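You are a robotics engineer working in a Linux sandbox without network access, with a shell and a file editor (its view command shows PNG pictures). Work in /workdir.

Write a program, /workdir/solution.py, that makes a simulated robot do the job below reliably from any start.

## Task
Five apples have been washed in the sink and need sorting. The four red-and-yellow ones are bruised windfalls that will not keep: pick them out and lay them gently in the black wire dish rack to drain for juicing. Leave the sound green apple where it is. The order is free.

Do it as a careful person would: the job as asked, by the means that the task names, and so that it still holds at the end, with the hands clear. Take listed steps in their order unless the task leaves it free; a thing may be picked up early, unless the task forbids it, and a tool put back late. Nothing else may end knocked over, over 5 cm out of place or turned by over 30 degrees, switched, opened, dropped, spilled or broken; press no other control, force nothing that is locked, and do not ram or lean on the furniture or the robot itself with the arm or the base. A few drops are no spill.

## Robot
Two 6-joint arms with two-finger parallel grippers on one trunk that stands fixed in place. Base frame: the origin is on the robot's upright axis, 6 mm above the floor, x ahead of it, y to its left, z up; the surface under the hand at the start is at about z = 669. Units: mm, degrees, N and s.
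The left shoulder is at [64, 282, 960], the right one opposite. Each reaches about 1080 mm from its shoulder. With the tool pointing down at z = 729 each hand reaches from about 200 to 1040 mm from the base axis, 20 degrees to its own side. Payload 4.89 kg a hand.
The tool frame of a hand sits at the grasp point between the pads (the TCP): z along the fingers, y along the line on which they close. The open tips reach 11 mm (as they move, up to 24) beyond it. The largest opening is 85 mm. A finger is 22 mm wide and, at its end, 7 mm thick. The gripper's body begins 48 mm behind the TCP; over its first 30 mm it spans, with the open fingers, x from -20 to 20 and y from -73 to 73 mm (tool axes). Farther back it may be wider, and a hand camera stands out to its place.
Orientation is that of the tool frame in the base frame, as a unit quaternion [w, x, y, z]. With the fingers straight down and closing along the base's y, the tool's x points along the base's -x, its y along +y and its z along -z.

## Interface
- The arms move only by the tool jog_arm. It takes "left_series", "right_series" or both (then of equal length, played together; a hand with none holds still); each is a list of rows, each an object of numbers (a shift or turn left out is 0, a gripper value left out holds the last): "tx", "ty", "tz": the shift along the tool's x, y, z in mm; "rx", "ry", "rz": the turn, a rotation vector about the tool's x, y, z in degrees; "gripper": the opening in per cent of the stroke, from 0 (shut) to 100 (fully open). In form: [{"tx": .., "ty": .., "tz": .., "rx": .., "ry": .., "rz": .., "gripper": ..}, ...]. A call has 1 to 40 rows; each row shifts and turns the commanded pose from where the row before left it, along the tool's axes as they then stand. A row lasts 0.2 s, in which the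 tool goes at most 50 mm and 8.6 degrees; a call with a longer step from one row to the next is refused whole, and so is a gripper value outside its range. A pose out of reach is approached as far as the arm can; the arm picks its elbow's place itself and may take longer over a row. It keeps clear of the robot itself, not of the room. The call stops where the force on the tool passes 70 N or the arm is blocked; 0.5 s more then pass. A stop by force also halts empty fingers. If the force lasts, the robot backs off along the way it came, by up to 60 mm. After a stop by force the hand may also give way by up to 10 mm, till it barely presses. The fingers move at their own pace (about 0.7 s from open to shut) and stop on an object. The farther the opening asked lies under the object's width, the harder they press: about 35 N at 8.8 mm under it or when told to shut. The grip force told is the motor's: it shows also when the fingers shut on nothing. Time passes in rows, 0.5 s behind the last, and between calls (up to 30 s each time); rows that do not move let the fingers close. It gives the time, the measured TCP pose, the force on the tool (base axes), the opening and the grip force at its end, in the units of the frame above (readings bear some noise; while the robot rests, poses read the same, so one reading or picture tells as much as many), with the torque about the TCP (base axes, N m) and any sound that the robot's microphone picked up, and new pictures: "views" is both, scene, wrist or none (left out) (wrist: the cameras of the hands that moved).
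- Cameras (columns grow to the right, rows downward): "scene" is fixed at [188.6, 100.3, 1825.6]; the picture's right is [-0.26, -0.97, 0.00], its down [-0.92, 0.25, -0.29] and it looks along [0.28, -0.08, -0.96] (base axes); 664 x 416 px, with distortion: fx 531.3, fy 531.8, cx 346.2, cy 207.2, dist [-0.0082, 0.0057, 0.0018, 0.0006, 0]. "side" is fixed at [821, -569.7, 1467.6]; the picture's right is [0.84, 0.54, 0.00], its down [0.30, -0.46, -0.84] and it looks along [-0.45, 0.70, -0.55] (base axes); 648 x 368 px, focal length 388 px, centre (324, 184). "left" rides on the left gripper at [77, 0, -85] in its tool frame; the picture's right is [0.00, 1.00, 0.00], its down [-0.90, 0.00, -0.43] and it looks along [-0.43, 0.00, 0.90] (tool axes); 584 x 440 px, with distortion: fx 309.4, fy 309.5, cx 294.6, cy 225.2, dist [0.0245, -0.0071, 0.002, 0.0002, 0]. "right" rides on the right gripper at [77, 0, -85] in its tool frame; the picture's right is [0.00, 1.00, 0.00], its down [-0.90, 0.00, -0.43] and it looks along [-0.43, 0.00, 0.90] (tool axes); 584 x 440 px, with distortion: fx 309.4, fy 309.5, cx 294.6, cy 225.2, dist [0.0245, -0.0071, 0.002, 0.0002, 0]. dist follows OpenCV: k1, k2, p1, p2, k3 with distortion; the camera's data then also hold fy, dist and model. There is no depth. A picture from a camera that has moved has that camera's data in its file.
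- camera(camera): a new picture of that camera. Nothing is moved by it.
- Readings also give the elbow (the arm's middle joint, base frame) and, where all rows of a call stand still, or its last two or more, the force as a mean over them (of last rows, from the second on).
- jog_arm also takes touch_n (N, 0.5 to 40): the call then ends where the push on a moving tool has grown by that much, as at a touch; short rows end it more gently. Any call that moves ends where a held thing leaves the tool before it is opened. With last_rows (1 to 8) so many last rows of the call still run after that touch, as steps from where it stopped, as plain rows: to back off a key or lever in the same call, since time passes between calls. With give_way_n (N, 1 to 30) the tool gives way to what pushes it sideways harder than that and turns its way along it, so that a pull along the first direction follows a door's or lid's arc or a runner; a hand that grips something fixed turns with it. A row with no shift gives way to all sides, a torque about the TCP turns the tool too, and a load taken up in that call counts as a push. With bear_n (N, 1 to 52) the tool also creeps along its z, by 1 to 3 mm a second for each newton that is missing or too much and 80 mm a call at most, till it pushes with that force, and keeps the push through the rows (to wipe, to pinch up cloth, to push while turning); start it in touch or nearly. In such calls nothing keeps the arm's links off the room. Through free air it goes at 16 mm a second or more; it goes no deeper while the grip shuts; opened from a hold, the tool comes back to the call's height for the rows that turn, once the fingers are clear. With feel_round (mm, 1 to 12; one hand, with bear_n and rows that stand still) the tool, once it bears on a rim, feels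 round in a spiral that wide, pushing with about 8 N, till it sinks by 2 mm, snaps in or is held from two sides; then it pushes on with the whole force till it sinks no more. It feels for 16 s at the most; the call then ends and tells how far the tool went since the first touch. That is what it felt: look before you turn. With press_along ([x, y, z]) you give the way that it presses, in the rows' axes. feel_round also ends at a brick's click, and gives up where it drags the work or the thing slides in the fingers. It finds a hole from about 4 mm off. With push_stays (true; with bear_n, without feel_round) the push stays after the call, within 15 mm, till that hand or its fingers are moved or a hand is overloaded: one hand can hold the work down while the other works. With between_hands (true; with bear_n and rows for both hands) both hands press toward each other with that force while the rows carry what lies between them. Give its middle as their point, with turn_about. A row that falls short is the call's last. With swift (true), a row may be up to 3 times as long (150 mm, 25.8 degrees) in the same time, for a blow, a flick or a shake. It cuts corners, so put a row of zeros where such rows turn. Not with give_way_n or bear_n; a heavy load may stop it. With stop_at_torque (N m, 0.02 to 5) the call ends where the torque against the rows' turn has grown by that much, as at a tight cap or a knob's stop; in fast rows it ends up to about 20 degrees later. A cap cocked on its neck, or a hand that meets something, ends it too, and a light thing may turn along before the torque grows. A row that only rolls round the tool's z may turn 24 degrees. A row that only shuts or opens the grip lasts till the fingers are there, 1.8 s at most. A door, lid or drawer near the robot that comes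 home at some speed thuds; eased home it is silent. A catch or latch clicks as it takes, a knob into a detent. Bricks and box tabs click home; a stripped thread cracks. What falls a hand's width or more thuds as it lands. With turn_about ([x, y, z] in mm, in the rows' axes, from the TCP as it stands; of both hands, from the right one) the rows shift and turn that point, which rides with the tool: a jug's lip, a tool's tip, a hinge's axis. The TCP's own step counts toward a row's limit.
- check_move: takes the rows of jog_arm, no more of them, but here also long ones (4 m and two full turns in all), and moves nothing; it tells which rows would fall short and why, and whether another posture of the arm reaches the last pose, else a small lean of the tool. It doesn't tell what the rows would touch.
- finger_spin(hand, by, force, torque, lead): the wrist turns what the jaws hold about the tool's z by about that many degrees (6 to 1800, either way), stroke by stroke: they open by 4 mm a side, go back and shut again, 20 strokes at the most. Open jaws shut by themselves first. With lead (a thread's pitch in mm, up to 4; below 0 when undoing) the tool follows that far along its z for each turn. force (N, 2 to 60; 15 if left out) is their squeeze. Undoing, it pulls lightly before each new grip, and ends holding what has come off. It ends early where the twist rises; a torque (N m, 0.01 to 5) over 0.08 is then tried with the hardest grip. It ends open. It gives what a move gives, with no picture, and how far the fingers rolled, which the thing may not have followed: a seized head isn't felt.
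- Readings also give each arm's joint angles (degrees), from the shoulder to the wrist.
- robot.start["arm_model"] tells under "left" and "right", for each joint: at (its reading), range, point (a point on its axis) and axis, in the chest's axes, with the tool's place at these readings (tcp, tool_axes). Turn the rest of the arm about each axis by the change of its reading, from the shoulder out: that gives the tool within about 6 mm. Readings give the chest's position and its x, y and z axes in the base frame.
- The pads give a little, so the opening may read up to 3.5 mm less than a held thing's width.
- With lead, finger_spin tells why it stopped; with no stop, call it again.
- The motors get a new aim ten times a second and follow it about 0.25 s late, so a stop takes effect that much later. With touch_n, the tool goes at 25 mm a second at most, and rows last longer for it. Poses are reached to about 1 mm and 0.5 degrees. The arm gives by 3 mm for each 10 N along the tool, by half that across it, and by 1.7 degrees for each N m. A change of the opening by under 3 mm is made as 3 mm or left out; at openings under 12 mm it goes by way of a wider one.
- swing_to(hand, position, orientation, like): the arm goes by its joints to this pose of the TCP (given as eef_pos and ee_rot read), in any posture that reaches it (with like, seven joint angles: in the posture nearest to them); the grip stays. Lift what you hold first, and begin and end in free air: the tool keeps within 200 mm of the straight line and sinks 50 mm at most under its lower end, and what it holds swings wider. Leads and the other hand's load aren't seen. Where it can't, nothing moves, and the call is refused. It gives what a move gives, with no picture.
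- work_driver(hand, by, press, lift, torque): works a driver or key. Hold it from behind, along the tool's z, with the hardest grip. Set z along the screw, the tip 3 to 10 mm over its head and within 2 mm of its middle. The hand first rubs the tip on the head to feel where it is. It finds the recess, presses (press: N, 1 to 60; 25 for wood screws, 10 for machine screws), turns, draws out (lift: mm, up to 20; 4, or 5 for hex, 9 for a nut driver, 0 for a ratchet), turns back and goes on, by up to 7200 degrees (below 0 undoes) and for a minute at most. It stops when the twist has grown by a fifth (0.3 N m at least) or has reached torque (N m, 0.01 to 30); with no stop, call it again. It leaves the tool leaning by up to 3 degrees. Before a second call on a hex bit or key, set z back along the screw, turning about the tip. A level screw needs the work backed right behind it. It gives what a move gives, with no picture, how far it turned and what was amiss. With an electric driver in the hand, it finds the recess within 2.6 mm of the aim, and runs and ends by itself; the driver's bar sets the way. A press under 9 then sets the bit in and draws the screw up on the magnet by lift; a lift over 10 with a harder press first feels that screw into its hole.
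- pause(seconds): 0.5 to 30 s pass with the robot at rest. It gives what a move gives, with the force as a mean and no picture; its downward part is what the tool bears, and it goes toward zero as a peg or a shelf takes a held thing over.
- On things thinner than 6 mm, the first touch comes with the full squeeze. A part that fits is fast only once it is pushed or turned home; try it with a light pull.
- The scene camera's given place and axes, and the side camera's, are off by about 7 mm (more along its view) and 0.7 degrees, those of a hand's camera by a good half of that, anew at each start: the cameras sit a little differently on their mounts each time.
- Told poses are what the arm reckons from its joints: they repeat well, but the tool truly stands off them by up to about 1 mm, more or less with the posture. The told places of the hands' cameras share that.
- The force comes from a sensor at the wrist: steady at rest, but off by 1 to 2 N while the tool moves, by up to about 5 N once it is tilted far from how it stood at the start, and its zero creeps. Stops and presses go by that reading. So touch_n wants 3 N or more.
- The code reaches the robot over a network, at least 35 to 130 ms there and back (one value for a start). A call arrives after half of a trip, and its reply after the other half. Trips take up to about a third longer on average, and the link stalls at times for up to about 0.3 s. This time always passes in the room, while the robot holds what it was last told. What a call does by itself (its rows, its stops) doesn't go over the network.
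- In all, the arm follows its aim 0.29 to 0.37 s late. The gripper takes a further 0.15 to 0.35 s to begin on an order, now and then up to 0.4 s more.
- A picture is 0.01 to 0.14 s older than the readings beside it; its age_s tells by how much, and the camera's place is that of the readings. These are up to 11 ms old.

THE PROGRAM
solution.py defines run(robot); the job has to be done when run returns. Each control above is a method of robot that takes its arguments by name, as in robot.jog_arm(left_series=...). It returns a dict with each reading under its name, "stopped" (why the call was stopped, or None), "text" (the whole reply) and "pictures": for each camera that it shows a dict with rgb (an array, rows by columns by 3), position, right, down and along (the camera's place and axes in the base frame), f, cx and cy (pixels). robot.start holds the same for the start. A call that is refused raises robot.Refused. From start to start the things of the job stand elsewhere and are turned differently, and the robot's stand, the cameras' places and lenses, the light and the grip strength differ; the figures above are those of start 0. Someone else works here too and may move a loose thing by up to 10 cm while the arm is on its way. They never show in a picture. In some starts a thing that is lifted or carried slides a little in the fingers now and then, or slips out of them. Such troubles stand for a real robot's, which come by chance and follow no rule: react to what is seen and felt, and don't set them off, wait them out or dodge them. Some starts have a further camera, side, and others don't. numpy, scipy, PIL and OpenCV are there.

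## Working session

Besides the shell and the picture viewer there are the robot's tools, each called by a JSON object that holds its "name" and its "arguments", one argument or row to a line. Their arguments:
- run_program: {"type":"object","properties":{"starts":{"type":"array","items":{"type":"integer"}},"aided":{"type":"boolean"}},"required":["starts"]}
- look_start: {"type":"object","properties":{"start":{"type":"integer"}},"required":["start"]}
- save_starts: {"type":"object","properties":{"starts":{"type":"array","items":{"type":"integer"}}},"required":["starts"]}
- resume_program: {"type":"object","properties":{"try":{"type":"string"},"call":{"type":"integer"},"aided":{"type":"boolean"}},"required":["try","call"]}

Start 0 reads:
clock: 0.0
left_eef_pos: [475.6, 296.7, 1225.2]
left_ee_rot: [0.0, 0.0, 1.0, 0.0]
left_wrist_force: [0.0, 0.0, 0.0]
left_moment: [0.0, 0.0, 0.0]
left_grip_width: 85.3
left_grip_force: 0.0
left_joint angles: [-1.5, -9.5, 0.0, 86.5, 77.0, 90.0, -1.5]
left_elbow: [-9.9, 411.0, 1379.1]
right_eef_pos: [512.6, -282.4, 1225.0]
right_ee_rot: [0.0, 0.0, 1.0, -0.001]
right_wrist_force: [0.0, 0.0, 0.0]
right_moment: [0.0, 0.0, 0.0]
right_grip_width: 85.3
right_grip_force: 0.0
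right_joint angles: [0.5, -3.9, 0.0, 81.6, 77.7, 90.1, 0.5]
right_elbow: [31.1, -413.0, 1383.8]
chest position: [-0.1, -0.0, 959.9]
chest axes: [[1.0, 0.0, 0.0], [0.0, 1.0, 0.0], [0.0, 0.0, 1.0]]
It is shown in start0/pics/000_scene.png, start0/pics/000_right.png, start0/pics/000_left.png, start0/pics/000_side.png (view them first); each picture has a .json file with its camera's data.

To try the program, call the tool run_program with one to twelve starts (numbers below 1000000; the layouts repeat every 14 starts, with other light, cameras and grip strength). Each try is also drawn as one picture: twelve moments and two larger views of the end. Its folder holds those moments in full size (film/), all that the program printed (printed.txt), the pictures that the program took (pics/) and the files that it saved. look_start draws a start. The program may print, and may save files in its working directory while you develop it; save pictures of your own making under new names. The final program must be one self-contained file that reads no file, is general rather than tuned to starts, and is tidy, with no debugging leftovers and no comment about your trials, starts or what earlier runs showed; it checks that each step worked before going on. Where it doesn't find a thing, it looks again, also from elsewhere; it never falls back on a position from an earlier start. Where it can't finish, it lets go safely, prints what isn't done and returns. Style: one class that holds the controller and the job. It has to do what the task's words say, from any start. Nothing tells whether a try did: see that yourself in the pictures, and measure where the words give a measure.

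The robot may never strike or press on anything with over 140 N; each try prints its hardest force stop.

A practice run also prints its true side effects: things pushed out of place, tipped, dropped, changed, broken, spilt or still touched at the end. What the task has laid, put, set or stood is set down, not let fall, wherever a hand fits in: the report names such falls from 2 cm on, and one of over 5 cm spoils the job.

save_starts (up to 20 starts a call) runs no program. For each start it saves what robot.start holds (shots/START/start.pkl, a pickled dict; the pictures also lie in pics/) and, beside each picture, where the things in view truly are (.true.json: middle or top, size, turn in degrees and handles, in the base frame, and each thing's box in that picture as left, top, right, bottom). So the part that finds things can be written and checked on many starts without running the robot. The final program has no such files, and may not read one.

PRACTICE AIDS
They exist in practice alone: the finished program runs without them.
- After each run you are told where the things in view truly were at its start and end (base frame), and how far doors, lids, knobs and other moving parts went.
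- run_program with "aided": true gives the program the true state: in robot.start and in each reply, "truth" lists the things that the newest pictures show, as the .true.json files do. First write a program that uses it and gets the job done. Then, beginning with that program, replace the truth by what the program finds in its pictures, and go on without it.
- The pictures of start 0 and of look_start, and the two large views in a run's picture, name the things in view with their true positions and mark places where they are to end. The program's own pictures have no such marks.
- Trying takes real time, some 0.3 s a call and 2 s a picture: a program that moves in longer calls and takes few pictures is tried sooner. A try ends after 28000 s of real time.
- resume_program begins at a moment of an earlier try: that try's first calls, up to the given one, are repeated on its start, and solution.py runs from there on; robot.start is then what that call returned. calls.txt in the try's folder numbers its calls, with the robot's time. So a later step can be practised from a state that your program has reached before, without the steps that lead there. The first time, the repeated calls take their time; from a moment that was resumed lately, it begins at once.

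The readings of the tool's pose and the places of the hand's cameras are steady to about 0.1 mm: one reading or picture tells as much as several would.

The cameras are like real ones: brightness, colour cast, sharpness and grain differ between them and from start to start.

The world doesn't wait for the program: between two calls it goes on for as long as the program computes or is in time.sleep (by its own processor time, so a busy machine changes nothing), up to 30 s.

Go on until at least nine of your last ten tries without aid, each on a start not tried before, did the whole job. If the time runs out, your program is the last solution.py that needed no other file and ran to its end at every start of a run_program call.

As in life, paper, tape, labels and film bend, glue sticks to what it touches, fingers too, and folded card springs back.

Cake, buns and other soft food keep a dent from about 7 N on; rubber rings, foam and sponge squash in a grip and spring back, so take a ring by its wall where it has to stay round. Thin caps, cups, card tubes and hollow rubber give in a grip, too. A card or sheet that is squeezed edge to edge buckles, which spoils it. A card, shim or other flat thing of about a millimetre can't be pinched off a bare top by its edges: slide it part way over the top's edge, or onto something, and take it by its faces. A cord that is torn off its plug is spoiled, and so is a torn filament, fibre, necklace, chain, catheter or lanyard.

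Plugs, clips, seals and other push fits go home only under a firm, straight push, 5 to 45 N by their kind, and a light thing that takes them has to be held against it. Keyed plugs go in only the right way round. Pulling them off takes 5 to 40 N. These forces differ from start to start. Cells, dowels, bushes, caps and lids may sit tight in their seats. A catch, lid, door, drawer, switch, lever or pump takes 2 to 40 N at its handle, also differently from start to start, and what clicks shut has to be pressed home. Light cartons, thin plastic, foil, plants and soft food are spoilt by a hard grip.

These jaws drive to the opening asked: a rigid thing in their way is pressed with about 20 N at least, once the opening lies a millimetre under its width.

```bash
cd /workdir; ls -laR . | head -50; cat start0/pics/*.json; nproc; python3 -V
```

```text
.:
total 16
drwxr-xr-x  4 agent agent 4096 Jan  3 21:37 .
drwxr-xr-x 22 root  root  4096 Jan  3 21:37 ..
drwxr-xr-x  2 agent agent 4096 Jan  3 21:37 pics
drwxr-xr-x  3 agent agent 4096 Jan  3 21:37 start0

./pics:
total 8
drwxr-xr-x 2 agent agent 4096 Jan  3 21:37 .
drwxr-xr-x 4 agent agent 4096 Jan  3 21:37 ..

./start0:
total 12
drwxr-xr-x 3 agent agent 4096 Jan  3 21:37 .
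drwxr-xr-x 4 agent agent 4096 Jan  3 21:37 ..
drwxr-xr-x 2 agent agent 4096 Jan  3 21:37 pics

./start0/pics:
total 1520
drwxr-xr-x 2 agent agent   4096 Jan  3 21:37 .
drwxr-xr-x 3 agent agent   4096 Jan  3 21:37 ..
-rw-r--r-- 1 agent agent    272 Jan  1  1970 000_left.json
-rw-r--r-- 1 agent agent 376472 Jan  1  1970 000_left.png
-rw-r--r-- 1 agent agent    272 Jan  1  1970 000_right.json
-rw-r--r-- 1 agent agent 366699 Jan  1  1970 000_right.png
-rw-r--r-- 1 agent agent    275 Jan  1  1970 000_scene.json
-rw-r--r-- 1 agent agent 382531 Jan  1  1970 000_scene.png
-rw-r--r-- 1 agent agent    196 Jan  1  1970 000_side.json
-rw-r--r-- 1 agent agent 399909 Jan  1  1970 000_side.png
{"position": [399.4, 297.2, 1310.7], "right": [0.0006, 1.0, -0.0004], "down": [0.9029, -0.0004, 0.4297], "along": [0.4297, -0.0006, -0.9029], "f": 309.4, "cx": 294.6, "cy": 225.2, "fy": 309.5, "dist": [0.0245, -0.0071, 0.002, 0.0002, 0], "model": "radial", "age_s": 0.028}{"position": [436.3, -282.1, 1308.3], "right": [0.001, 1.0, -0.0007], "down": [0.9032, -0.0005, 0.4291], "along": [0.4291, -0.0011, -0.9032], "f": 309.4, "cx": 294.6, "cy": 225.2, "fy": 309.5, "dist": [0.0245, -0.0071, 0.002, 0.0002, 0], "model": "radial", "age_s": 0.027}{"position": [188.6, 100.3, 1825.6], "right": [-0.2607, -0.9654, 0.0], "down": [-0.9236, 0.2494, -0.2912], "along": [0.2811, -0.0759, -0.9567], "f": 531.3, "cx": 346.2, "cy": 207.2, "fy": 531.8, "dist": [-0.0082, 0.0057, 0.0018, 0.0006, 0], "model": "radial", "age_s": 0.053}{"position": [821.0, -569.7, 1467.6], "right": [0.8428, 0.5382, 0.0], "down": [0.2958, -0.4633, -0.8354], "along": [-0.4496, 0.7041, -0.5497], "f": 388.4, "cx": 324.0, "cy": 184.0, "age_s": 0.035}2
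Python 3.13.15
```

View /workdir/start0/pics/000_scene.png

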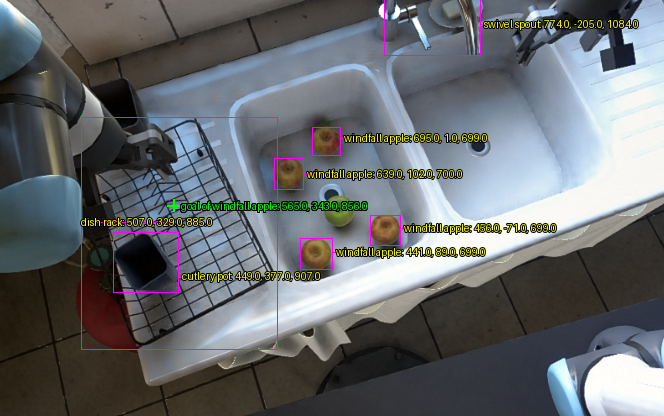

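View /workdir/start0/pics/000_right.png

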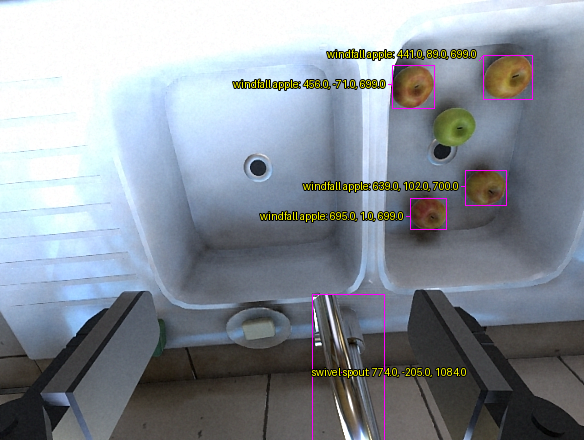

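View /workdir/start0/pics/000_left.png

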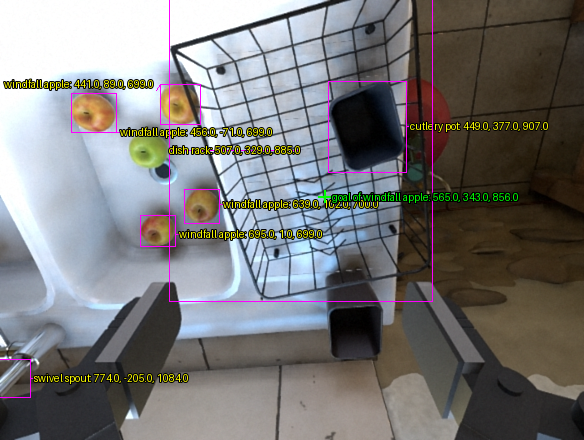

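View /workdir/start0/pics/000_side.png

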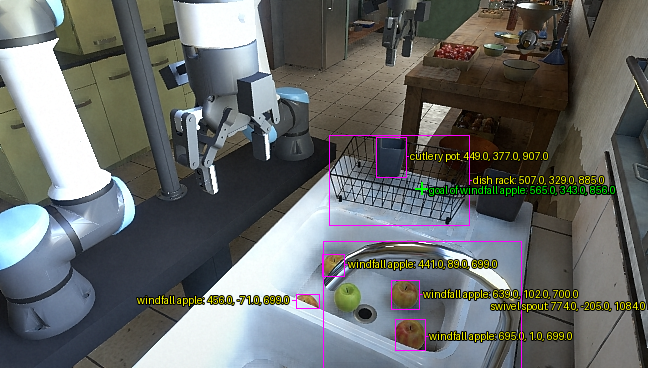

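{"name": "save_starts", "arguments": {
  "starts": [0,1,2,3,4,5,6,7,8,9,10,11,12,13]
}}

```text
shots/0: start.pkl, pics/000_scene.true.json, pics/000_right.true.json, pics/000_left.true.json, pics/000_side.true.json
shots/1: start.pkl, pics/000_scene.true.json, pics/000_right.true.json, pics/000_left.true.json, pics/000_side.true.json
shots/2: start.pkl, pics/000_scene.true.json, pics/000_right.true.json, pics/000_left.true.json, pics/000_side.true.json
shots/3: start.pkl, pics/000_scene.true.json, pics/000_right.true.json, pics/000_left.true.json, pics/000_side.true.json
shots/4: start.pkl, pics/000_scene.true.json, pics/000_right.true.json, pics/000_left.true.json, pics/000_side.true.json
shots/5: start.pkl, pics/000_scene.true.json, pics/000_right.true.json, pics/000_left.true.json, pics/000_side.true.json
shots/6: start.pkl, pics/000_scene.true.json, pics/000_right.true.json, pics/000_left.true.json, pics/000_side.true.json
shots/7: start.pkl, pics/000_scene.true.json, pics/000_right.true.json, pics/000_left.true.json, pics/000_side.true.json
start 8: the simulator could not run this start; take another
shots/9: start.pkl, pics/000_scene.true.json, pics/000_right.true.json, pics/000_left.true.json, pics/000_side.true.json
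shots/10: start.pkl, pics/000_scene.true.json, pics/000_right.true.json, pics/000_left.true.json, pics/000_side.true.json
shots/11: start.pkl, pics/000_scene.true.json, pics/000_right.true.json, pics/000_left.true.json, pics/000_side.true.json
shots/12: start.pkl, pics/000_scene.true.json, pics/000_right.true.json, pics/000_left.true.json, pics/000_side.true.json
shots/13: start.pkl, pics/000_scene.true.json, pics/000_right.true.json, pics/000_left.true.json, pics/000_side.true.json
```

```bash
cd /workdir; ls shots/0 shots/0/pics; cat shots/0/pics/000_scene.true.json; echo; cat shots/0/pics/000_side.true.json; python3 -c "
import pickle
d=pickle.load(open('shots/0/start.pkl','rb'))
for k,v in d.items():
    if k=='pictures':
        for c,p in v.items(): print(c,{a:(b if a!='rgb' else b.shape) for a,b in p.items()})
    else: print(k,repr(v))
"
```

```text
shots/0:
pics
start.pkl

shots/0/pics:
000_left.json
000_left.png
000_left.true.json
000_right.json
000_right.png
000_right.true.json
000_scene.json
000_scene.png
000_scene.true.json
000_side.json
000_side.png
000_side.true.json
{"time_s": 0.0, "things": [{"name": "windfall apple", "centre": [441.0, 89.0, 699.0], "size": [63.0, 63.0, 61.0], "yaw": -175.0, "tilt": 0, "foot_top_z": [669.0, 730.0], "box": [300, 238, 332, 269]}, {"name": "dish rack", "top": [565.0, 343.0, 856.0], "size": [160.0, 200.0], "yaw": 13.0}, {"name": "windfall apple", "centre": [456.0, -71.0, 699.0], "size": [63.0, 63.0, 61.0], "yaw": -175.0, "tilt": 0, "foot_top_z": [669.0, 729.0], "box": [370, 215, 400, 245]}, {"name": "windfall apple", "centre": [639.0, 102.0, 700.0], "size": [64.0, 64.0, 62.0], "yaw": 3.0, "tilt": 0, "foot_top_z": [669.0, 730.0], "box": [274, 158, 303, 189]}, {"name": "windfall apple", "centre": [695.0, 1.0, 699.0], "size":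 [63.0, 63.0, 61.0], "yaw": -148.0, "tilt": 0, "foot_top_z": [669.0, 730.0], "box": [312, 127, 340, 155]}, {"name": "swivel spout", "centre": [774.0, -205.0, 1084.0], "handles": [[746.0, -213.0, 1149.0]], "moves": "turns", "axis": [0.0, 0.0, 1.0], "pivot": [854.0, -181.0, 914.0], "now": 0.0, "shut_open": [-50.0, 30.0], "box": [384, -11, 480, 55]}, {"name": "cutlery pot", "centre": [449.0, 377.0, 907.0], "size": [85.0, 70.0, 100.0], "yaw": 21.0, "tilt": 0, "foot_top_z": [857.0, 957.0], "box": [113, 232, 178, 292]}, {"name": "dish rack", "centre": [507.0, 329.0, 885.0], "size": [348.0, 254.0, 102.0], "yaw": 13.0, "tilt": 0, "foot_top_z": [834.0, 936.0], "box": [81, 117, 277, 349]}]}
{"time_s": 0.0, "things": [{"name": "windfall apple", "centre": [441.0, 89.0, 699.0], "size": [63.0, 63.0, 61.0], "yaw": -175.0, "tilt": 0, "foot_top_z": [669.0, 730.0], "box": [322, 254, 344, 276]}, {"name": "dish rack", "top": [565.0, 343.0, 856.0], "size": [160.0, 200.0], "yaw": 13.0}, {"name": "windfall apple", "centre": [456.0, -71.0, 699.0], "size": [63.0, 63.0, 61.0], "yaw": -175.0, "tilt": 0, "foot_top_z": [669.0, 729.0], "box": [296, 294, 319, 308]}, {"name": "windfall apple", "centre": [639.0, 102.0, 700.0], "size": [64.0, 64.0, 62.0], "yaw": 3.0, "tilt": 0, "foot_top_z": [669.0, 730.0], "box": [391, 280, 419, 309]}, {"name": "windfall apple", "centre": [695.0, 1.0, 699.0], "size": [63.0, 63.0, 61.0], "yaw": -148.0, "tilt": 0, "foot_top_z": [669.0, 730.0], "box": [395, 319, 425, 350]}, {"name": "swivel spout", "centre": [774.0, -205.0, 1084.0], "handles": [[746.0, -213.0, 1149.0]], "moves": "turns", "axis": [0.0, 0.0, 1.0], "pivot": [854.0, -181.0, 914.0], "now": 0.0, "shut_open": [-50.0, 30.0], "box": [323, 241, 521, 368]}, {"name": "cutlery pot", "centre": [449.0, 377.0, 907.0], "size":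 [85.0, 70.0, 100.0], "yaw": 21.0, "tilt": 0, "foot_top_z": [857.0, 957.0], "box": [376, 137, 406, 177]}, {"name": "dish rack", "centre": [507.0, 329.0, 885.0], "size": [348.0, 254.0, 102.0], "yaw": 13.0, "tilt": 0, "foot_top_z": [834.0, 936.0], "box": [329, 135, 469, 225]}]}stopped None
text 'clock: 0.0\nleft_eef_pos: [475.6, 296.7, 1225.2]\nleft_ee_rot: [0.0, 0.0, 1.0, 0.0]\nleft_wrist_force: [0.0, 0.0, 0.0]\nleft_moment: [0.0, 0.0, 0.0]\nleft_grip_width: 85.3\nleft_grip_force: 0.0\nleft_joint angles: [-1.5, -9.5, 0.0, 86.5, 77.0, 90.0, -1.5]\nleft_elbow: [-9.9, 411.0, 1379.1]\nright_eef_pos: [512.6, -282.4, 1225.0]\nright_ee_rot: [0.0, 0.0, 1.0, -0.001]\nright_wrist_force: [0.0, 0.0, 0.0]\nright_moment: [0.0, 0.0, 0.0]\nright_grip_width: 85.3\nright_grip_force: 0.0\nright_joint angles: [0.5, -3.9, 0.0, 81.6, 77.7, 90.1, 0.5]\nright_elbow: [31.1, -413.0, 1383.8]\nchest position: [-0.1, -0.0, 959.9]\nchest axes: [[1.0, 0.0, 0.0], [0.0, 1.0, 0.0], [0.0, 0.0, 1.0]]'
clock 0.0
left_eef_pos [475.6, 296.7, 1225.2]
left_ee_rot [0.0, 0.0, 1.0, 0.0]
left_wrist_force [0.0, 0.0, 0.0]
left_moment [0.0, 0.0, 0.0]
left_grip_width 85.3
left_grip_force 0.0
left_joint angles [-1.5, -9.5, 0.0, 86.5, 77.0, 90.0, -1.5]
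left_elbow [-9.9, 411.0, 1379.1]
right_eef_pos [512.6, -282.4, 1225.0]
right_ee_rot [0.0, 0.0, 1.0, -0.001]
right_wrist_force [0.0, 0.0, 0.0]
right_moment [0.0, 0.0, 0.0]
right_grip_width 85.3
right_grip_force 0.0
right_joint angles [0.5, -3.9, 0.0, 81.6, 77.7, 90.1, 0.5]
right_elbow [31.1, -413.0, 1383.8]
chest position [-0.1, -0.0, 959.9]
chest axes [[1.0, 0.0, 0.0], [0.0, 1.0, 0.0], [0.0, 0.0, 1.0]]
scene {'position': array([ 188.6,  100.3, 1825.6]), 'right': array([-0.2607, -0.9654,  0.    ]), 'down': array([-0.9236,  0.2494, -0.2912]), 'along': array([ 0.2811, -0.0759, -0.9567]), 'f': 531.3, 'cx': 346.2, 'cy': 207.2, 'fy': 531.8, 'dist': array([-0.0082,  0.0057,  0.0018,  0.0006,  0.    ]), 'model': 'radial', 'age_s': 0.053, 'rgb': (416, 664, 3)}
right {'position': array([ 436.3, -282.1, 1308.3]), 'right': array([ 1.e-03,  1.e+00, -7.e-04]), 'down': array([ 9.032e-01, -5.000e-04,  4.291e-01]), 'along': array([ 0.4291, -0.0011, -0.9032]), 'f': 309.4, 'cx': 294.6, 'cy': 225.2, 'fy': 309.5, 'dist': array([ 0.0245, -0.0071,  0.002 ,  0.0002,  0.    ]), 'model': 'radial', 'age_s': 0.027, 'rgb': (440, 584, 3)}
left {'position': array([ 399.4,  297.2, 1310.7]), 'right': array([ 6.e-04,  1.e+00, -4.e-04]), 'down': array([ 9.029e-01, -4.000e-04,  4.297e-01]), 'along': array([ 4.297e-01, -6.000e-04, -9.029e-01]), 'f': 309.4, 'cx': 294.6, 'cy': 225.2, 'fy': 309.5, 'dist': array([ 0.0245, -0.0071,  0.002 ,  0.0002,  0.    ]), 'model': 'radial', 'age_s': 0.028, 'rgb': (440, 584, 3)}
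side {'position': array([ 821. , -569.7, 1467.6]), 'right': array([0.8428, 0.5382, 0.    ]), 'down': array([ 0.2958, -0.4633, -0.8354]), 'along': array([-0.4496,  0.7041, -0.5497]), 'f': 388.4, 'cx': 324.0, 'cy': 184.0, 'age_s': 0.035, 'rgb': (368, 648, 3)}
arm_model {'left': {'at': [-1.51, -9.47, 0.0, 86.5, 77.03, 89.98, -1.5], 'range': [[-170.0, 170.0], [-95.0, 112.0], [0.0, 0.0], [2.0, 164.0], [-66.0, 273.0], [-170.0, 170.0], [-175.0, 175.0]], 'point': [[60.0, 420.0, 0.0], [63.6, 282.0, 0.0], [63.6, 282.0, 0.0], [-9.7, 411.2, 419.2], [372.2, 421.2, 507.2], [375.5, 294.2, 507.2], [475.5, 296.8, 407.2]], 'axis': [[0.0, 0.0, -1.0], [-0.0263, 0.9997, 0.0], [0.0, 0.0, 0.0], [-0.0263, 0.9997, 0.0], [0.0263, -0.9997, 0.0], [0.9997, 0.0263, -0.0001], [0.0001, 0.0003, 1.0]], 'slides': [False, False, False, False, False, False, False], 'tcp': [475.5, 296.8, 265.1], 'tool_axes': [[-1.0, -0.0001, 0.0001], [-0.0001, 1.0, -0.0003], [-0.0001, -0.0003, -1.0]]}, 'right': {'at': [0.47, -3.91, 0.0, 81.63, 77.68, 90.05, 0.49], 'range': [[-170.0, 170.0], [-95.0, 112.0], [0.0, 0.0], [2.0, 164.0], [-66.0, 273.0], [-170.0, 170.0], [-175.0, 175.0]], 'point': [[60.0, -420.0, 0.0], [58.9, -282.0, 0.0], [58.9, -282.0, 0.0], [31.0, -413.2, 424.0], [414.0, -410.1, 507.4], [413.0, -283.1, 507.4], [512.9, -282.3, 407.3]], 'axis': [[0.0, 0.0, 1.0], [-0.0083, 1.0, 0.0], [0.0, 0.0, 0.0], [-0.0083, 1.0, 0.0], [0.0083, -1.0, 0.0], [-1.0, -0.0083, 0.0008], [-0.0008, -0.0009, -1.0]], 'slides': [False, False, False, False, False, False, False], 'tcp': [512.8, -282.5, 265.2], 'tool_axes': [[-1.0, 0.0004, 0.0008], [0.0004, 1.0, -0.0009], [-0.0008, -0.0009, -1.0]]}}
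```

```bash
cd /workdir; mkdir -p dev; cat > dev/summ.py <<'E'
import pickle,json,glob,sys,os
import numpy as np
def truth(s):
    out=[]
    for f in sorted(glob.glob(f'shots/{s}/pics/*.true.json')):
        for t in json.load(open(f))['things']:
            t={k:v for k,v in t.items() if k!='box'}
            if t not in out: out.append(t)
    return out
if __name__=='__main__':
  for s in sorted(int(x) for x in os.listdir('shots')):
    d=pickle.load(open(f'shots/{s}/start.pkl','rb'))
    print('==',s,list(d['pictures']),d['left_eef_pos'],d['right_eef_pos'],d['chest position'],d['pictures']['scene']['position'],d['pictures']['scene']['along'],d['pictures']['scene']['f'],d['pictures']['left']['f'],d['pictures']['left']['rgb'].shape,d['pictures']['scene']['rgb'].shape)
    for t in sorted(truth(s),key=lambda t:t['name']): print('   ',*[v for v in t.values()])
E
python3 dev/summ.py
python3 -c "
import cv2,numpy as np
S=[0,1,2,3,4,5,6,7,9,10,11,12,13]
for cam in ['scene','left','right']:
  for j in range(2):
    ims=[cv2.resize(cv2.imread(f'shots/{s}/pics/000_{cam}.png'),(640,420)) for s in S[1+j*6:7+j*6]]
    cv2.imwrite(f'dev/m_{cam}{j}.png',np.vstack([np.hstack(ims[:3]),np.hstack(ims[3:])]))
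"
```

```text
== 0 ['scene', 'right', 'left', 'side'] [475.6, 296.7, 1225.2] [512.6, -282.4, 1225.0] [-0.1, -0.0, 959.9] [ 188.6  100.3 1825.6] [ 0.2811 -0.0759 -0.9567] 531.3 309.4 (440, 584, 3) (416, 664, 3)
    cutlery pot [449.0, 377.0, 907.0] [85.0, 70.0, 100.0] 21.0 0 [857.0, 957.0]
    dish rack [565.0, 343.0, 856.0] [160.0, 200.0] 13.0
    dish rack [507.0, 329.0, 885.0] [348.0, 254.0, 102.0] 13.0 0 [834.0, 936.0]
    swivel spout [774.0, -205.0, 1084.0] [[746.0, -213.0, 1149.0]] turns [0.0, 0.0, 1.0] [854.0, -181.0, 914.0] 0.0 [-50.0, 30.0]
    windfall apple [441.0, 89.0, 699.0] [63.0, 63.0, 61.0] -175.0 0 [669.0, 730.0]
    windfall apple [456.0, -71.0, 699.0] [63.0, 63.0, 61.0] -175.0 0 [669.0, 729.0]
    windfall apple [639.0, 102.0, 700.0] [64.0, 64.0, 62.0] 3.0 0 [669.0, 730.0]
    windfall apple [695.0, 1.0, 699.0] [63.0, 63.0, 61.0] -148.0 0 [669.0, 730.0]
== 1 ['scene', 'right', 'left', 'side'] [430.1, 199.8, 1247.0] [509.9, -232.1, 1206.1] [0.1, -0.0, 960.0] [ 923.  -325.4 1548.6] [-0.5894  0.4201 -0.69  ] 376.9 309.4 (440, 584, 3) (416, 664, 3)
    cutlery pot [399.0, 326.0, 923.0] [85.0, 70.0, 100.0] -2.0 0 [873.0, 973.0]
    dish rack [491.0, 248.0, 872.0] [160.0, 200.0] -10.0
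    dish rack [432.0, 259.0, 901.0] [348.0, 254.0, 102.0] -10.0 0 [850.0, 952.0]
    swivel spout [762.0, -271.0, 1100.0] [[734.0, -278.0, 1165.0]] turns [0.0, 0.0, 1.0] [843.0, -249.0, 930.0] 0.0 [-50.0, 30.0]
    tap lever [826.0, -303.0, 895.0] [[771.0, -306.0, 895.0]] turns [-0.06, 1.0, 0.0] [846.0, -299.0, 895.0] -0.0 [0.0, 50.0]
    windfall apple [438.0, -41.0, 715.0] [63.0, 63.0, 61.0] -15.0 0 [685.0, 746.0]
    windfall apple [461.0, -126.0, 715.0] [63.0, 63.0, 61.0] -177.0 0 [685.0, 745.0]
    windfall apple [665.0, 10.0, 716.0] [64.0, 64.0, 62.0] -16.0 0 [685.0, 746.0]
    windfall apple [666.0, -108.0, 715.0] [63.0, 63.0, 61.0] 174.0 0 [685.0, 746.0]
== 2 ['scene', 'right', 'left', 'side'] [449.1, 152.4, 1229.9] [512.5, -281.5, 1229.2] [0.0, -0.0, 959.9] [ 853.9 -268.8 1661.8] [-0.5187  0.297  -0.8017] 367.6 309.4 (440, 584, 3) (416, 664, 3)
    cutlery pot [391.0, 272.0, 918.0] [85.0, 70.0, 100.0] 13.0 0 [868.0, 968.0]
    dish rack [480.0, 205.0, 867.0] [160.0, 200.0] -8.0
    dish rack [420.0, 214.0, 896.0] [348.0, 254.0, 102.0] -8.0 0 [845.0, 947.0]
    swivel spout [721.0, -345.0, 1096.0] [[693.0, -351.0, 1160.0]] turns [0.0, 0.0, 1.0] [803.0, -326.0, 925.0] 0.0 [-50.0, 30.0]
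    tap lever [784.0, -378.0, 890.0] [[729.0, -380.0, 890.0]] turns [-0.02, 1.0, 0.0] [804.0, -376.0, 890.0] -0.0 [0.0, 50.0]
    windfall apple [446.0, -151.0, 710.0] [63.0, 63.0, 61.0] 133.0 0 [680.0, 741.0]
    windfall apple [551.0, -189.0, 710.0] [63.0, 63.0, 61.0] 100.0 0 [680.0, 741.0]
    windfall apple [658.0, -48.0, 711.0] [64.0, 64.0, 62.0] 106.0 0 [680.0, 742.0]
    windfall apple [668.0, -171.0, 711.0] [63.0, 63.0, 61.0] 175.0 0 [680.0, 741.0]
== 3 ['scene', 'right', 'left', 'side'] [473.8, 299.5, 1188.2] [544.7, -132.2, 1158.2] [0.0, 0.2, 960.0] [ 754.9 -440.7 1553.3] [-0.4021  0.5886 -0.7014] 409.5 309.4 (440, 584, 3) (416, 664, 3)
    cutlery pot [526.0, 164.0, 916.0] [85.0, 70.0, 100.0] 96.0 0 [866.0, 966.0]
    dish rack [589.0, 267.0, 866.0] [160.0, 200.0] 88.0
    dish rack [587.0, 207.0, 894.0] [348.0, 254.0, 102.0] 88.0 0 [843.0, 945.0]
    sponge pot [801.0, 243.0, 893.0] [110.0, 85.0, 100.0] 175.0 0 [843.0, 943.0]
    swivel spout [708.0, -349.0, 1094.0] [[679.0, -352.0, 1158.0]] turns [0.0, 0.0, 1.0] [791.0, -338.0, 924.0] 0.0 [-50.0, 30.0]
    tap lever [767.0, -389.0, 888.0] [[712.0, -385.0, 888.0]] turns [0.08, 1.0, 0.0] [787.0, -388.0, 888.0] -0.0 [0.0, 50.0]
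    windfall apple [481.0, -3.0, 709.0] [63.0, 63.0, 61.0] 163.0 0 [678.0, 739.0]
    windfall apple [427.0, -163.0, 709.0] [63.0, 63.0, 61.0] 175.0 0 [678.0, 739.0]
    windfall apple [618.0, -34.0, 709.0] [64.0, 64.0, 62.0] -5.0 0 [678.0, 740.0]
    windfall apple [603.0, -117.0, 709.0] [63.0, 63.0, 61.0] -92.0 0 [678.0, 739.0]
== 4 ['scene', 'right', 'left', 'side'] [519.0, 211.7, 1196.4] [512.8, -282.1, 1196.1] [0.1, -0.0, 960.2] [ 797.3 -356.9 1600.5] [-0.4717  0.4603 -0.752 ] 391.4 309.4 (440, 584, 3) (416, 664, 3)
    cutlery pot [405.0, 235.0, 914.0] [85.0, 70.0, 100.0] -22.0 5 [861.0, 967.0]
    dish rack [472.0, 144.0, 859.0] [160.0, 200.0] -29.0
    dish rack [419.0, 171.0, 888.0] [348.0, 254.0, 102.0] -29.0 5 [826.0, 949.0]
    sponge pot [772.0, 213.0, 895.0] [110.0, 85.0, 100.0] 175.0 0 [845.0, 945.0]
    swivel spout [678.0, -378.0, 1095.0] [[649.0, -382.0, 1160.0]] turns [0.0, 0.0, 1.0] [761.0, -368.0, 925.0] 0.0 [-50.0, 30.0]
    tap lever [737.0, -418.0, 890.0] [[682.0, -414.0, 890.0]] turns [0.08, 1.0, 0.0] [757.0, -418.0, 890.0] -0.0 [0.0, 50.0]
    windfall apple [400.0, -29.0, 711.0] [63.0, 63.0, 61.0] -99.0 1 [680.0, 742.0]
    windfall apple [400.0, -192.0, 710.0] [63.0, 63.0, 61.0] 175.0 0 [680.0, 740.0]
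    windfall apple [610.0, -99.0, 711.0] [64.0, 64.0, 62.0] 112.0 0 [680.0, 741.0]
    windfall apple [550.0, -205.0, 710.0] [63.0, 63.0, 61.0] 175.0 0 [680.0, 741.0]
== 5 ['scene', 'right', 'left', 'side'] [507.8, 237.2, 1174.2] [423.3, -213.3, 1245.9] [-0.1, -0.1, 959.8] [ 857.3 -367.2 1620.2] [-0.4861  0.4317 -0.7598] 372.9 309.4 (440, 584, 3) (416, 664, 3)
    cutlery pot [603.0, 147.0, 917.0] [85.0, 70.0, 100.0] -168.0 0 [867.0, 967.0]
    dish rack [494.0, 199.0, 866.0] [160.0, 200.0] -176.0
    dish rack [553.0, 203.0, 895.0] [348.0, 254.0, 102.0] -176.0 0 [844.0, 946.0]
    sponge pot [792.0, 292.0, 894.0] [110.0, 85.0, 100.0] -176.0 0 [844.0, 944.0]
    swivel spout [794.0, -307.0, 1094.0] [[766.0, -315.0, 1159.0]] turns [0.0, 0.0, 1.0] [874.0, -283.0, 924.0] 0.0 [-50.0, 30.0]
    windfall apple [480.0, -73.0, 709.0] [63.0, 63.0, 61.0] -11.0 0 [679.0, 739.0]
    windfall apple [560.0, -162.0, 709.0] [63.0, 63.0, 61.0] -176.0 0 [679.0, 739.0]
    windfall apple [697.0, 9.0, 709.0] [64.0, 64.0, 62.0] -176.0 0 [679.0, 740.0]
    windfall apple [727.0, -124.0, 709.0] [63.0, 63.0, 61.0] -158.0 0 [679.0, 739.0]
== 6 ['scene', 'right', 'left', 'side'] [459.0, 118.4, 1179.0] [530.1, -292.9, 1220.5] [-0.0, 0.2, 960.2] [ 413.9 -662.3 1483.2] [ 0.0355  0.7736 -0.6326] 502.9 309.4 (440, 584, 3) (416, 664, 3)
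    cutlery pot [595.0, 103.0, 919.0] [85.0, 70.0, 100.0] -173.0 0 [869.0, 969.0]
    dish rack [491.0, 165.0, 868.0] [160.0, 200.0] 179.0
    dish rack [551.0, 164.0, 897.0] [348.0, 254.0, 102.0] 179.0 0 [846.0, 948.0]
    swivel spout [741.0, -367.0, 1097.0] [[713.0, -372.0, 1161.0]] turns [0.0, 0.0, 1.0] [824.0, -351.0, 926.0] 0.0 [-50.0, 30.0]
    tap lever [803.0, -403.0, 891.0] [[748.0, -403.0, 891.0]] turns [0.02, 1.0, 0.0] [823.0, -401.0, 891.0] -0.0 [0.0, 50.0]
    windfall apple [446.0, -112.0, 711.0] [63.0, 63.0, 61.0] 116.0 0 [681.0, 742.0]
    windfall apple [489.0, -200.0, 711.0] [63.0, 63.0, 61.0] -89.0 0 [681.0, 742.0]
    windfall apple [662.0, -45.0, 712.0] [64.0, 64.0, 62.0] 170.0 0 [681.0, 743.0]
    windfall apple [664.0, -139.0, 712.0] [63.0, 63.0, 61.0] -19.0 0 [681.0, 742.0]
== 7 ['scene', 'right', 'left', 'side'] [535.8, 164.8, 1154.2] [458.0, -322.9, 1223.9] [-0.0, -0.0, 960.1] [  13.1 -360.6 1590. ] [ 0.545   0.4088 -0.732 ] 428.9 309.4 (440, 584, 3) (416, 664, 3)
    cutlery pot [597.0, 58.0, 903.0] [85.0, 70.0, 100.0] -178.0 0 [853.0, 953.0]
    dish rack [499.0, 129.0, 853.0] [160.0, 200.0] 174.0
    dish rack [559.0, 122.0, 881.0] [348.0, 254.0, 102.0] 174.0 0 [830.0, 932.0]
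    sponge pot [810.0, 165.0, 880.0] [110.0, 85.0, 100.0] 174.0 0 [830.0, 930.0]
    swivel spout [699.0, -424.0, 1081.0] [[670.0, -426.0, 1146.0]] turns [0.0, 0.0, 1.0] [782.0, -416.0, 911.0] 0.0 [-50.0, 30.0]
    windfall apple [529.0, -73.0, 696.0] [63.0, 63.0, 61.0] -173.0 0 [665.0, 726.0]
    windfall apple [440.0, -232.0, 696.0] [63.0, 63.0, 61.0] 174.0 0 [665.0, 726.0]
    windfall apple [675.0, -106.0, 696.0] [64.0, 64.0, 62.0] -125.0 0 [665.0, 727.0]
    windfall apple [628.0, -246.0, 696.0] [63.0, 63.0, 61.0] 72.0 0 [665.0, 726.0]
== 9 ['scene', 'right', 'left', 'side'] [457.4, 324.5, 1188.8] [513.0, -282.3, 1189.8] [0.0, 0.2, 960.1] [ 760.6  -41.4 1763.9] [-0.4356  0.0742 -0.8971] 404.9 309.4 (440, 584, 3) (416, 664, 3)
    cutlery pot [549.0, 214.0, 922.0] [85.0, 70.0, 100.0] -166.0 0 [872.0, 972.0]
    dish rack [438.0, 263.0, 871.0] [160.0, 200.0] -174.0
    dish rack [498.0, 269.0, 900.0] [348.0, 254.0, 102.0] -174.0 0 [849.0, 951.0]
    sponge pot [735.0, 364.0, 899.0] [110.0, 85.0, 100.0] -174.0 0 [849.0, 949.0]
    swivel spout [751.0, -235.0, 1099.0] [[723.0, -244.0, 1164.0]] turns [0.0, 0.0, 1.0] [830.0, -209.0, 929.0] 0.0 [-50.0, 30.0]
    tap lever [816.0, -264.0, 894.0] [[761.0, -270.0, 894.0]] turns [-0.1, 0.99, 0.0] [835.0, -259.0, 894.0] -0.0 [0.0, 50.0]
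    windfall apple [453.0, 61.0, 714.0] [63.0, 63.0, 61.0] 12.0 0 [684.0, 744.0]
    windfall apple [450.0, -103.0, 714.0] [63.0, 63.0, 61.0] -174.0 0 [684.0, 744.0]
    windfall apple [611.0, 64.0, 714.0] [64.0, 64.0, 62.0] 15.0 0 [684.0, 745.0]
    windfall apple [661.0, -53.0, 714.0] [63.0, 63.0, 61.0] 130.0 0 [684.0, 744.0]
== 10 ['scene', 'right', 'left', 'side'] [509.1, 235.0, 1161.5] [512.7, -282.1, 1161.8] [-0.1, 0.0, 960.0] [ 744.6 -565.7 1537.9] [-0.3812  0.6541 -0.6533] 410.6 309.4 (440, 584, 3) (416, 664, 3)
    cutlery pot [536.0, 137.0, 904.0] [85.0, 70.0, 100.0] -170.0 0 [854.0, 954.0]
    dish rack [429.0, 194.0, 854.0] [160.0, 200.0] -178.0
    dish rack [489.0, 196.0, 882.0] [348.0, 254.0, 102.0] -178.0 0 [831.0, 933.0]
    sponge pot [846.0, 218.0, 881.0] [110.0, 85.0, 100.0] 175.0 0 [831.0, 931.0]
    swivel spout [746.0, -373.0, 1082.0] [[717.0, -376.0, 1146.0]] turns [0.0, 0.0, 1.0] [829.0, -363.0, 911.0] 0.0 [-50.0, 30.0]
    tap lever [805.0, -414.0, 876.0] [[749.0, -409.0, 876.0]] turns [0.09, 1.0, 0.0] [824.0, -413.0, 876.0] -0.0 [0.0, 50.0]
    windfall apple [469.0, -80.0, 697.0] [63.0, 63.0, 61.0] 110.0 0 [666.0, 727.0]
    windfall apple [471.0, -184.0, 697.0] [63.0, 63.0, 61.0] 175.0 0 [666.0, 727.0]
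    windfall apple [588.0, -27.0, 697.0] [64.0, 64.0, 62.0] 101.0 0 [666.0, 728.0]
    windfall apple [709.0, -100.0, 697.0] [63.0, 63.0, 61.0] -179.0 0 [666.0, 727.0]
== 11 ['scene', 'right', 'left', 'side'] [435.4, 188.2, 1237.2] [538.8, -154.0, 1178.3] [0.1, -0.1, 960.1] [ 839.2 -365.6 1566.3] [-0.5371  0.4508 -0.7129] 364.3 309.4 (440, 584, 3) (416, 664, 3)
    cutlery pot [509.0, 204.0, 906.0] [85.0, 70.0, 100.0] -169.0 0 [856.0, 956.0]
    dish rack [401.0, 257.0, 856.0] [160.0, 200.0] -177.0
    dish rack [461.0, 261.0, 884.0] [348.0, 254.0, 102.0] -177.0 0 [833.0, 935.0]
    swivel spout [737.0, -292.0, 1084.0] [[709.0, -300.0, 1148.0]] turns [0.0, 0.0, 1.0] [817.0, -267.0, 913.0] 0.0 [-50.0, 30.0]
    tap lever [802.0, -321.0, 878.0] [[747.0, -326.0, 878.0]] turns [-0.1, 1.0, 0.0] [821.0, -316.0, 878.0] -0.0 [0.0, 50.0]
    windfall apple [404.0, 0.0, 699.0] [63.0, 63.0, 61.0] -175.0 0 [668.0, 729.0]
    windfall apple [419.0, -159.0, 699.0] [63.0, 63.0, 61.0] -175.0 0 [668.0, 729.0]
    windfall apple [593.0, -38.0, 699.0] [64.0, 64.0, 62.0] -53.0 0 [668.0, 730.0]
    windfall apple [639.0, -135.0, 699.0] [63.0, 63.0, 61.0] -172.0 0 [668.0, 729.0]
== 12 ['scene', 'right', 'left', 'side'] [485.5, 280.2, 1218.3] [374.2, -103.9, 1238.2] [0.1, -0.0, 960.1] [ 467.  -556.8 1436.9] [-0.1094  0.8199 -0.562 ] 399.9 309.4 (440, 584, 3) (416, 664, 3)
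    cutlery pot [509.0, 219.0, 912.0] [85.0, 70.0, 100.0] -165.0 0 [862.0, 962.0]
    dish rack [398.0, 266.0, 861.0] [160.0, 200.0] -173.0
    dish rack [458.0, 274.0, 890.0] [348.0, 254.0, 102.0] -173.0 0 [839.0, 941.0]
    sponge pot [693.0, 372.0, 889.0] [110.0, 85.0, 100.0] -173.0 0 [839.0, 939.0]
    swivel spout [719.0, -227.0, 1089.0] [[692.0, -235.0, 1154.0]] turns [0.0, 0.0, 1.0] [798.0, -200.0, 919.0] 0.0 [-50.0, 30.0]
    windfall apple [387.0, 30.0, 704.0] [63.0, 63.0, 61.0] 121.0 0 [674.0, 734.0]
    windfall apple [425.0, -62.0, 704.0] [63.0, 63.0, 61.0] 117.0 0 [674.0, 734.0]
    windfall apple [615.0, 65.0, 705.0] [64.0, 64.0, 62.0] -110.0 0 [674.0, 735.0]
    windfall apple [618.0, -28.0, 704.0] [63.0, 63.0, 61.0] 101.0 0 [674.0, 735.0]
== 13 ['scene', 'right', 'left', 'side'] [458.3, 322.2, 1151.6] [388.1, -26.3, 1199.7] [-0.0, 0.0, 960.2] [ 787.5 -266.7 1597.2] [-0.5169  0.4248 -0.7432] 394.2 309.4 (440, 584, 3) (416, 664, 3)
    cutlery pot [360.0, 383.0, 894.0] [85.0, 70.0, 100.0] -76.0 4 [841.0, 947.0]
    dish rack [307.0, 270.0, 850.0] [160.0, 200.0] -85.0
    dish rack [302.0, 331.0, 874.0] [348.0, 254.0, 102.0] -85.0 4 [812.0, 937.0]
    sponge pot [700.0, 410.0, 883.0] [110.0, 85.0, 100.0] -173.0 0 [833.0, 933.0]
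    swivel spout [728.0, -189.0, 1084.0] [[700.0, -197.0, 1148.0]] turns [0.0, 0.0, 1.0] [807.0, -161.0, 913.0] 0.0 [-50.0, 30.0]
    windfall apple [402.0, 96.0, 698.0] [63.0, 63.0, 61.0] -173.0 0 [668.0, 729.0]
    windfall apple [421.0, -62.0, 698.0] [63.0, 63.0, 61.0] -173.0 0 [668.0, 729.0]
    windfall apple [498.0, 113.0, 699.0] [64.0, 64.0, 62.0] -163.0 0 [668.0, 730.0]
    windfall apple [637.0, 22.0, 699.0] [63.0, 63.0, 61.0] -112.0 0 [668.0, 729.0]
```

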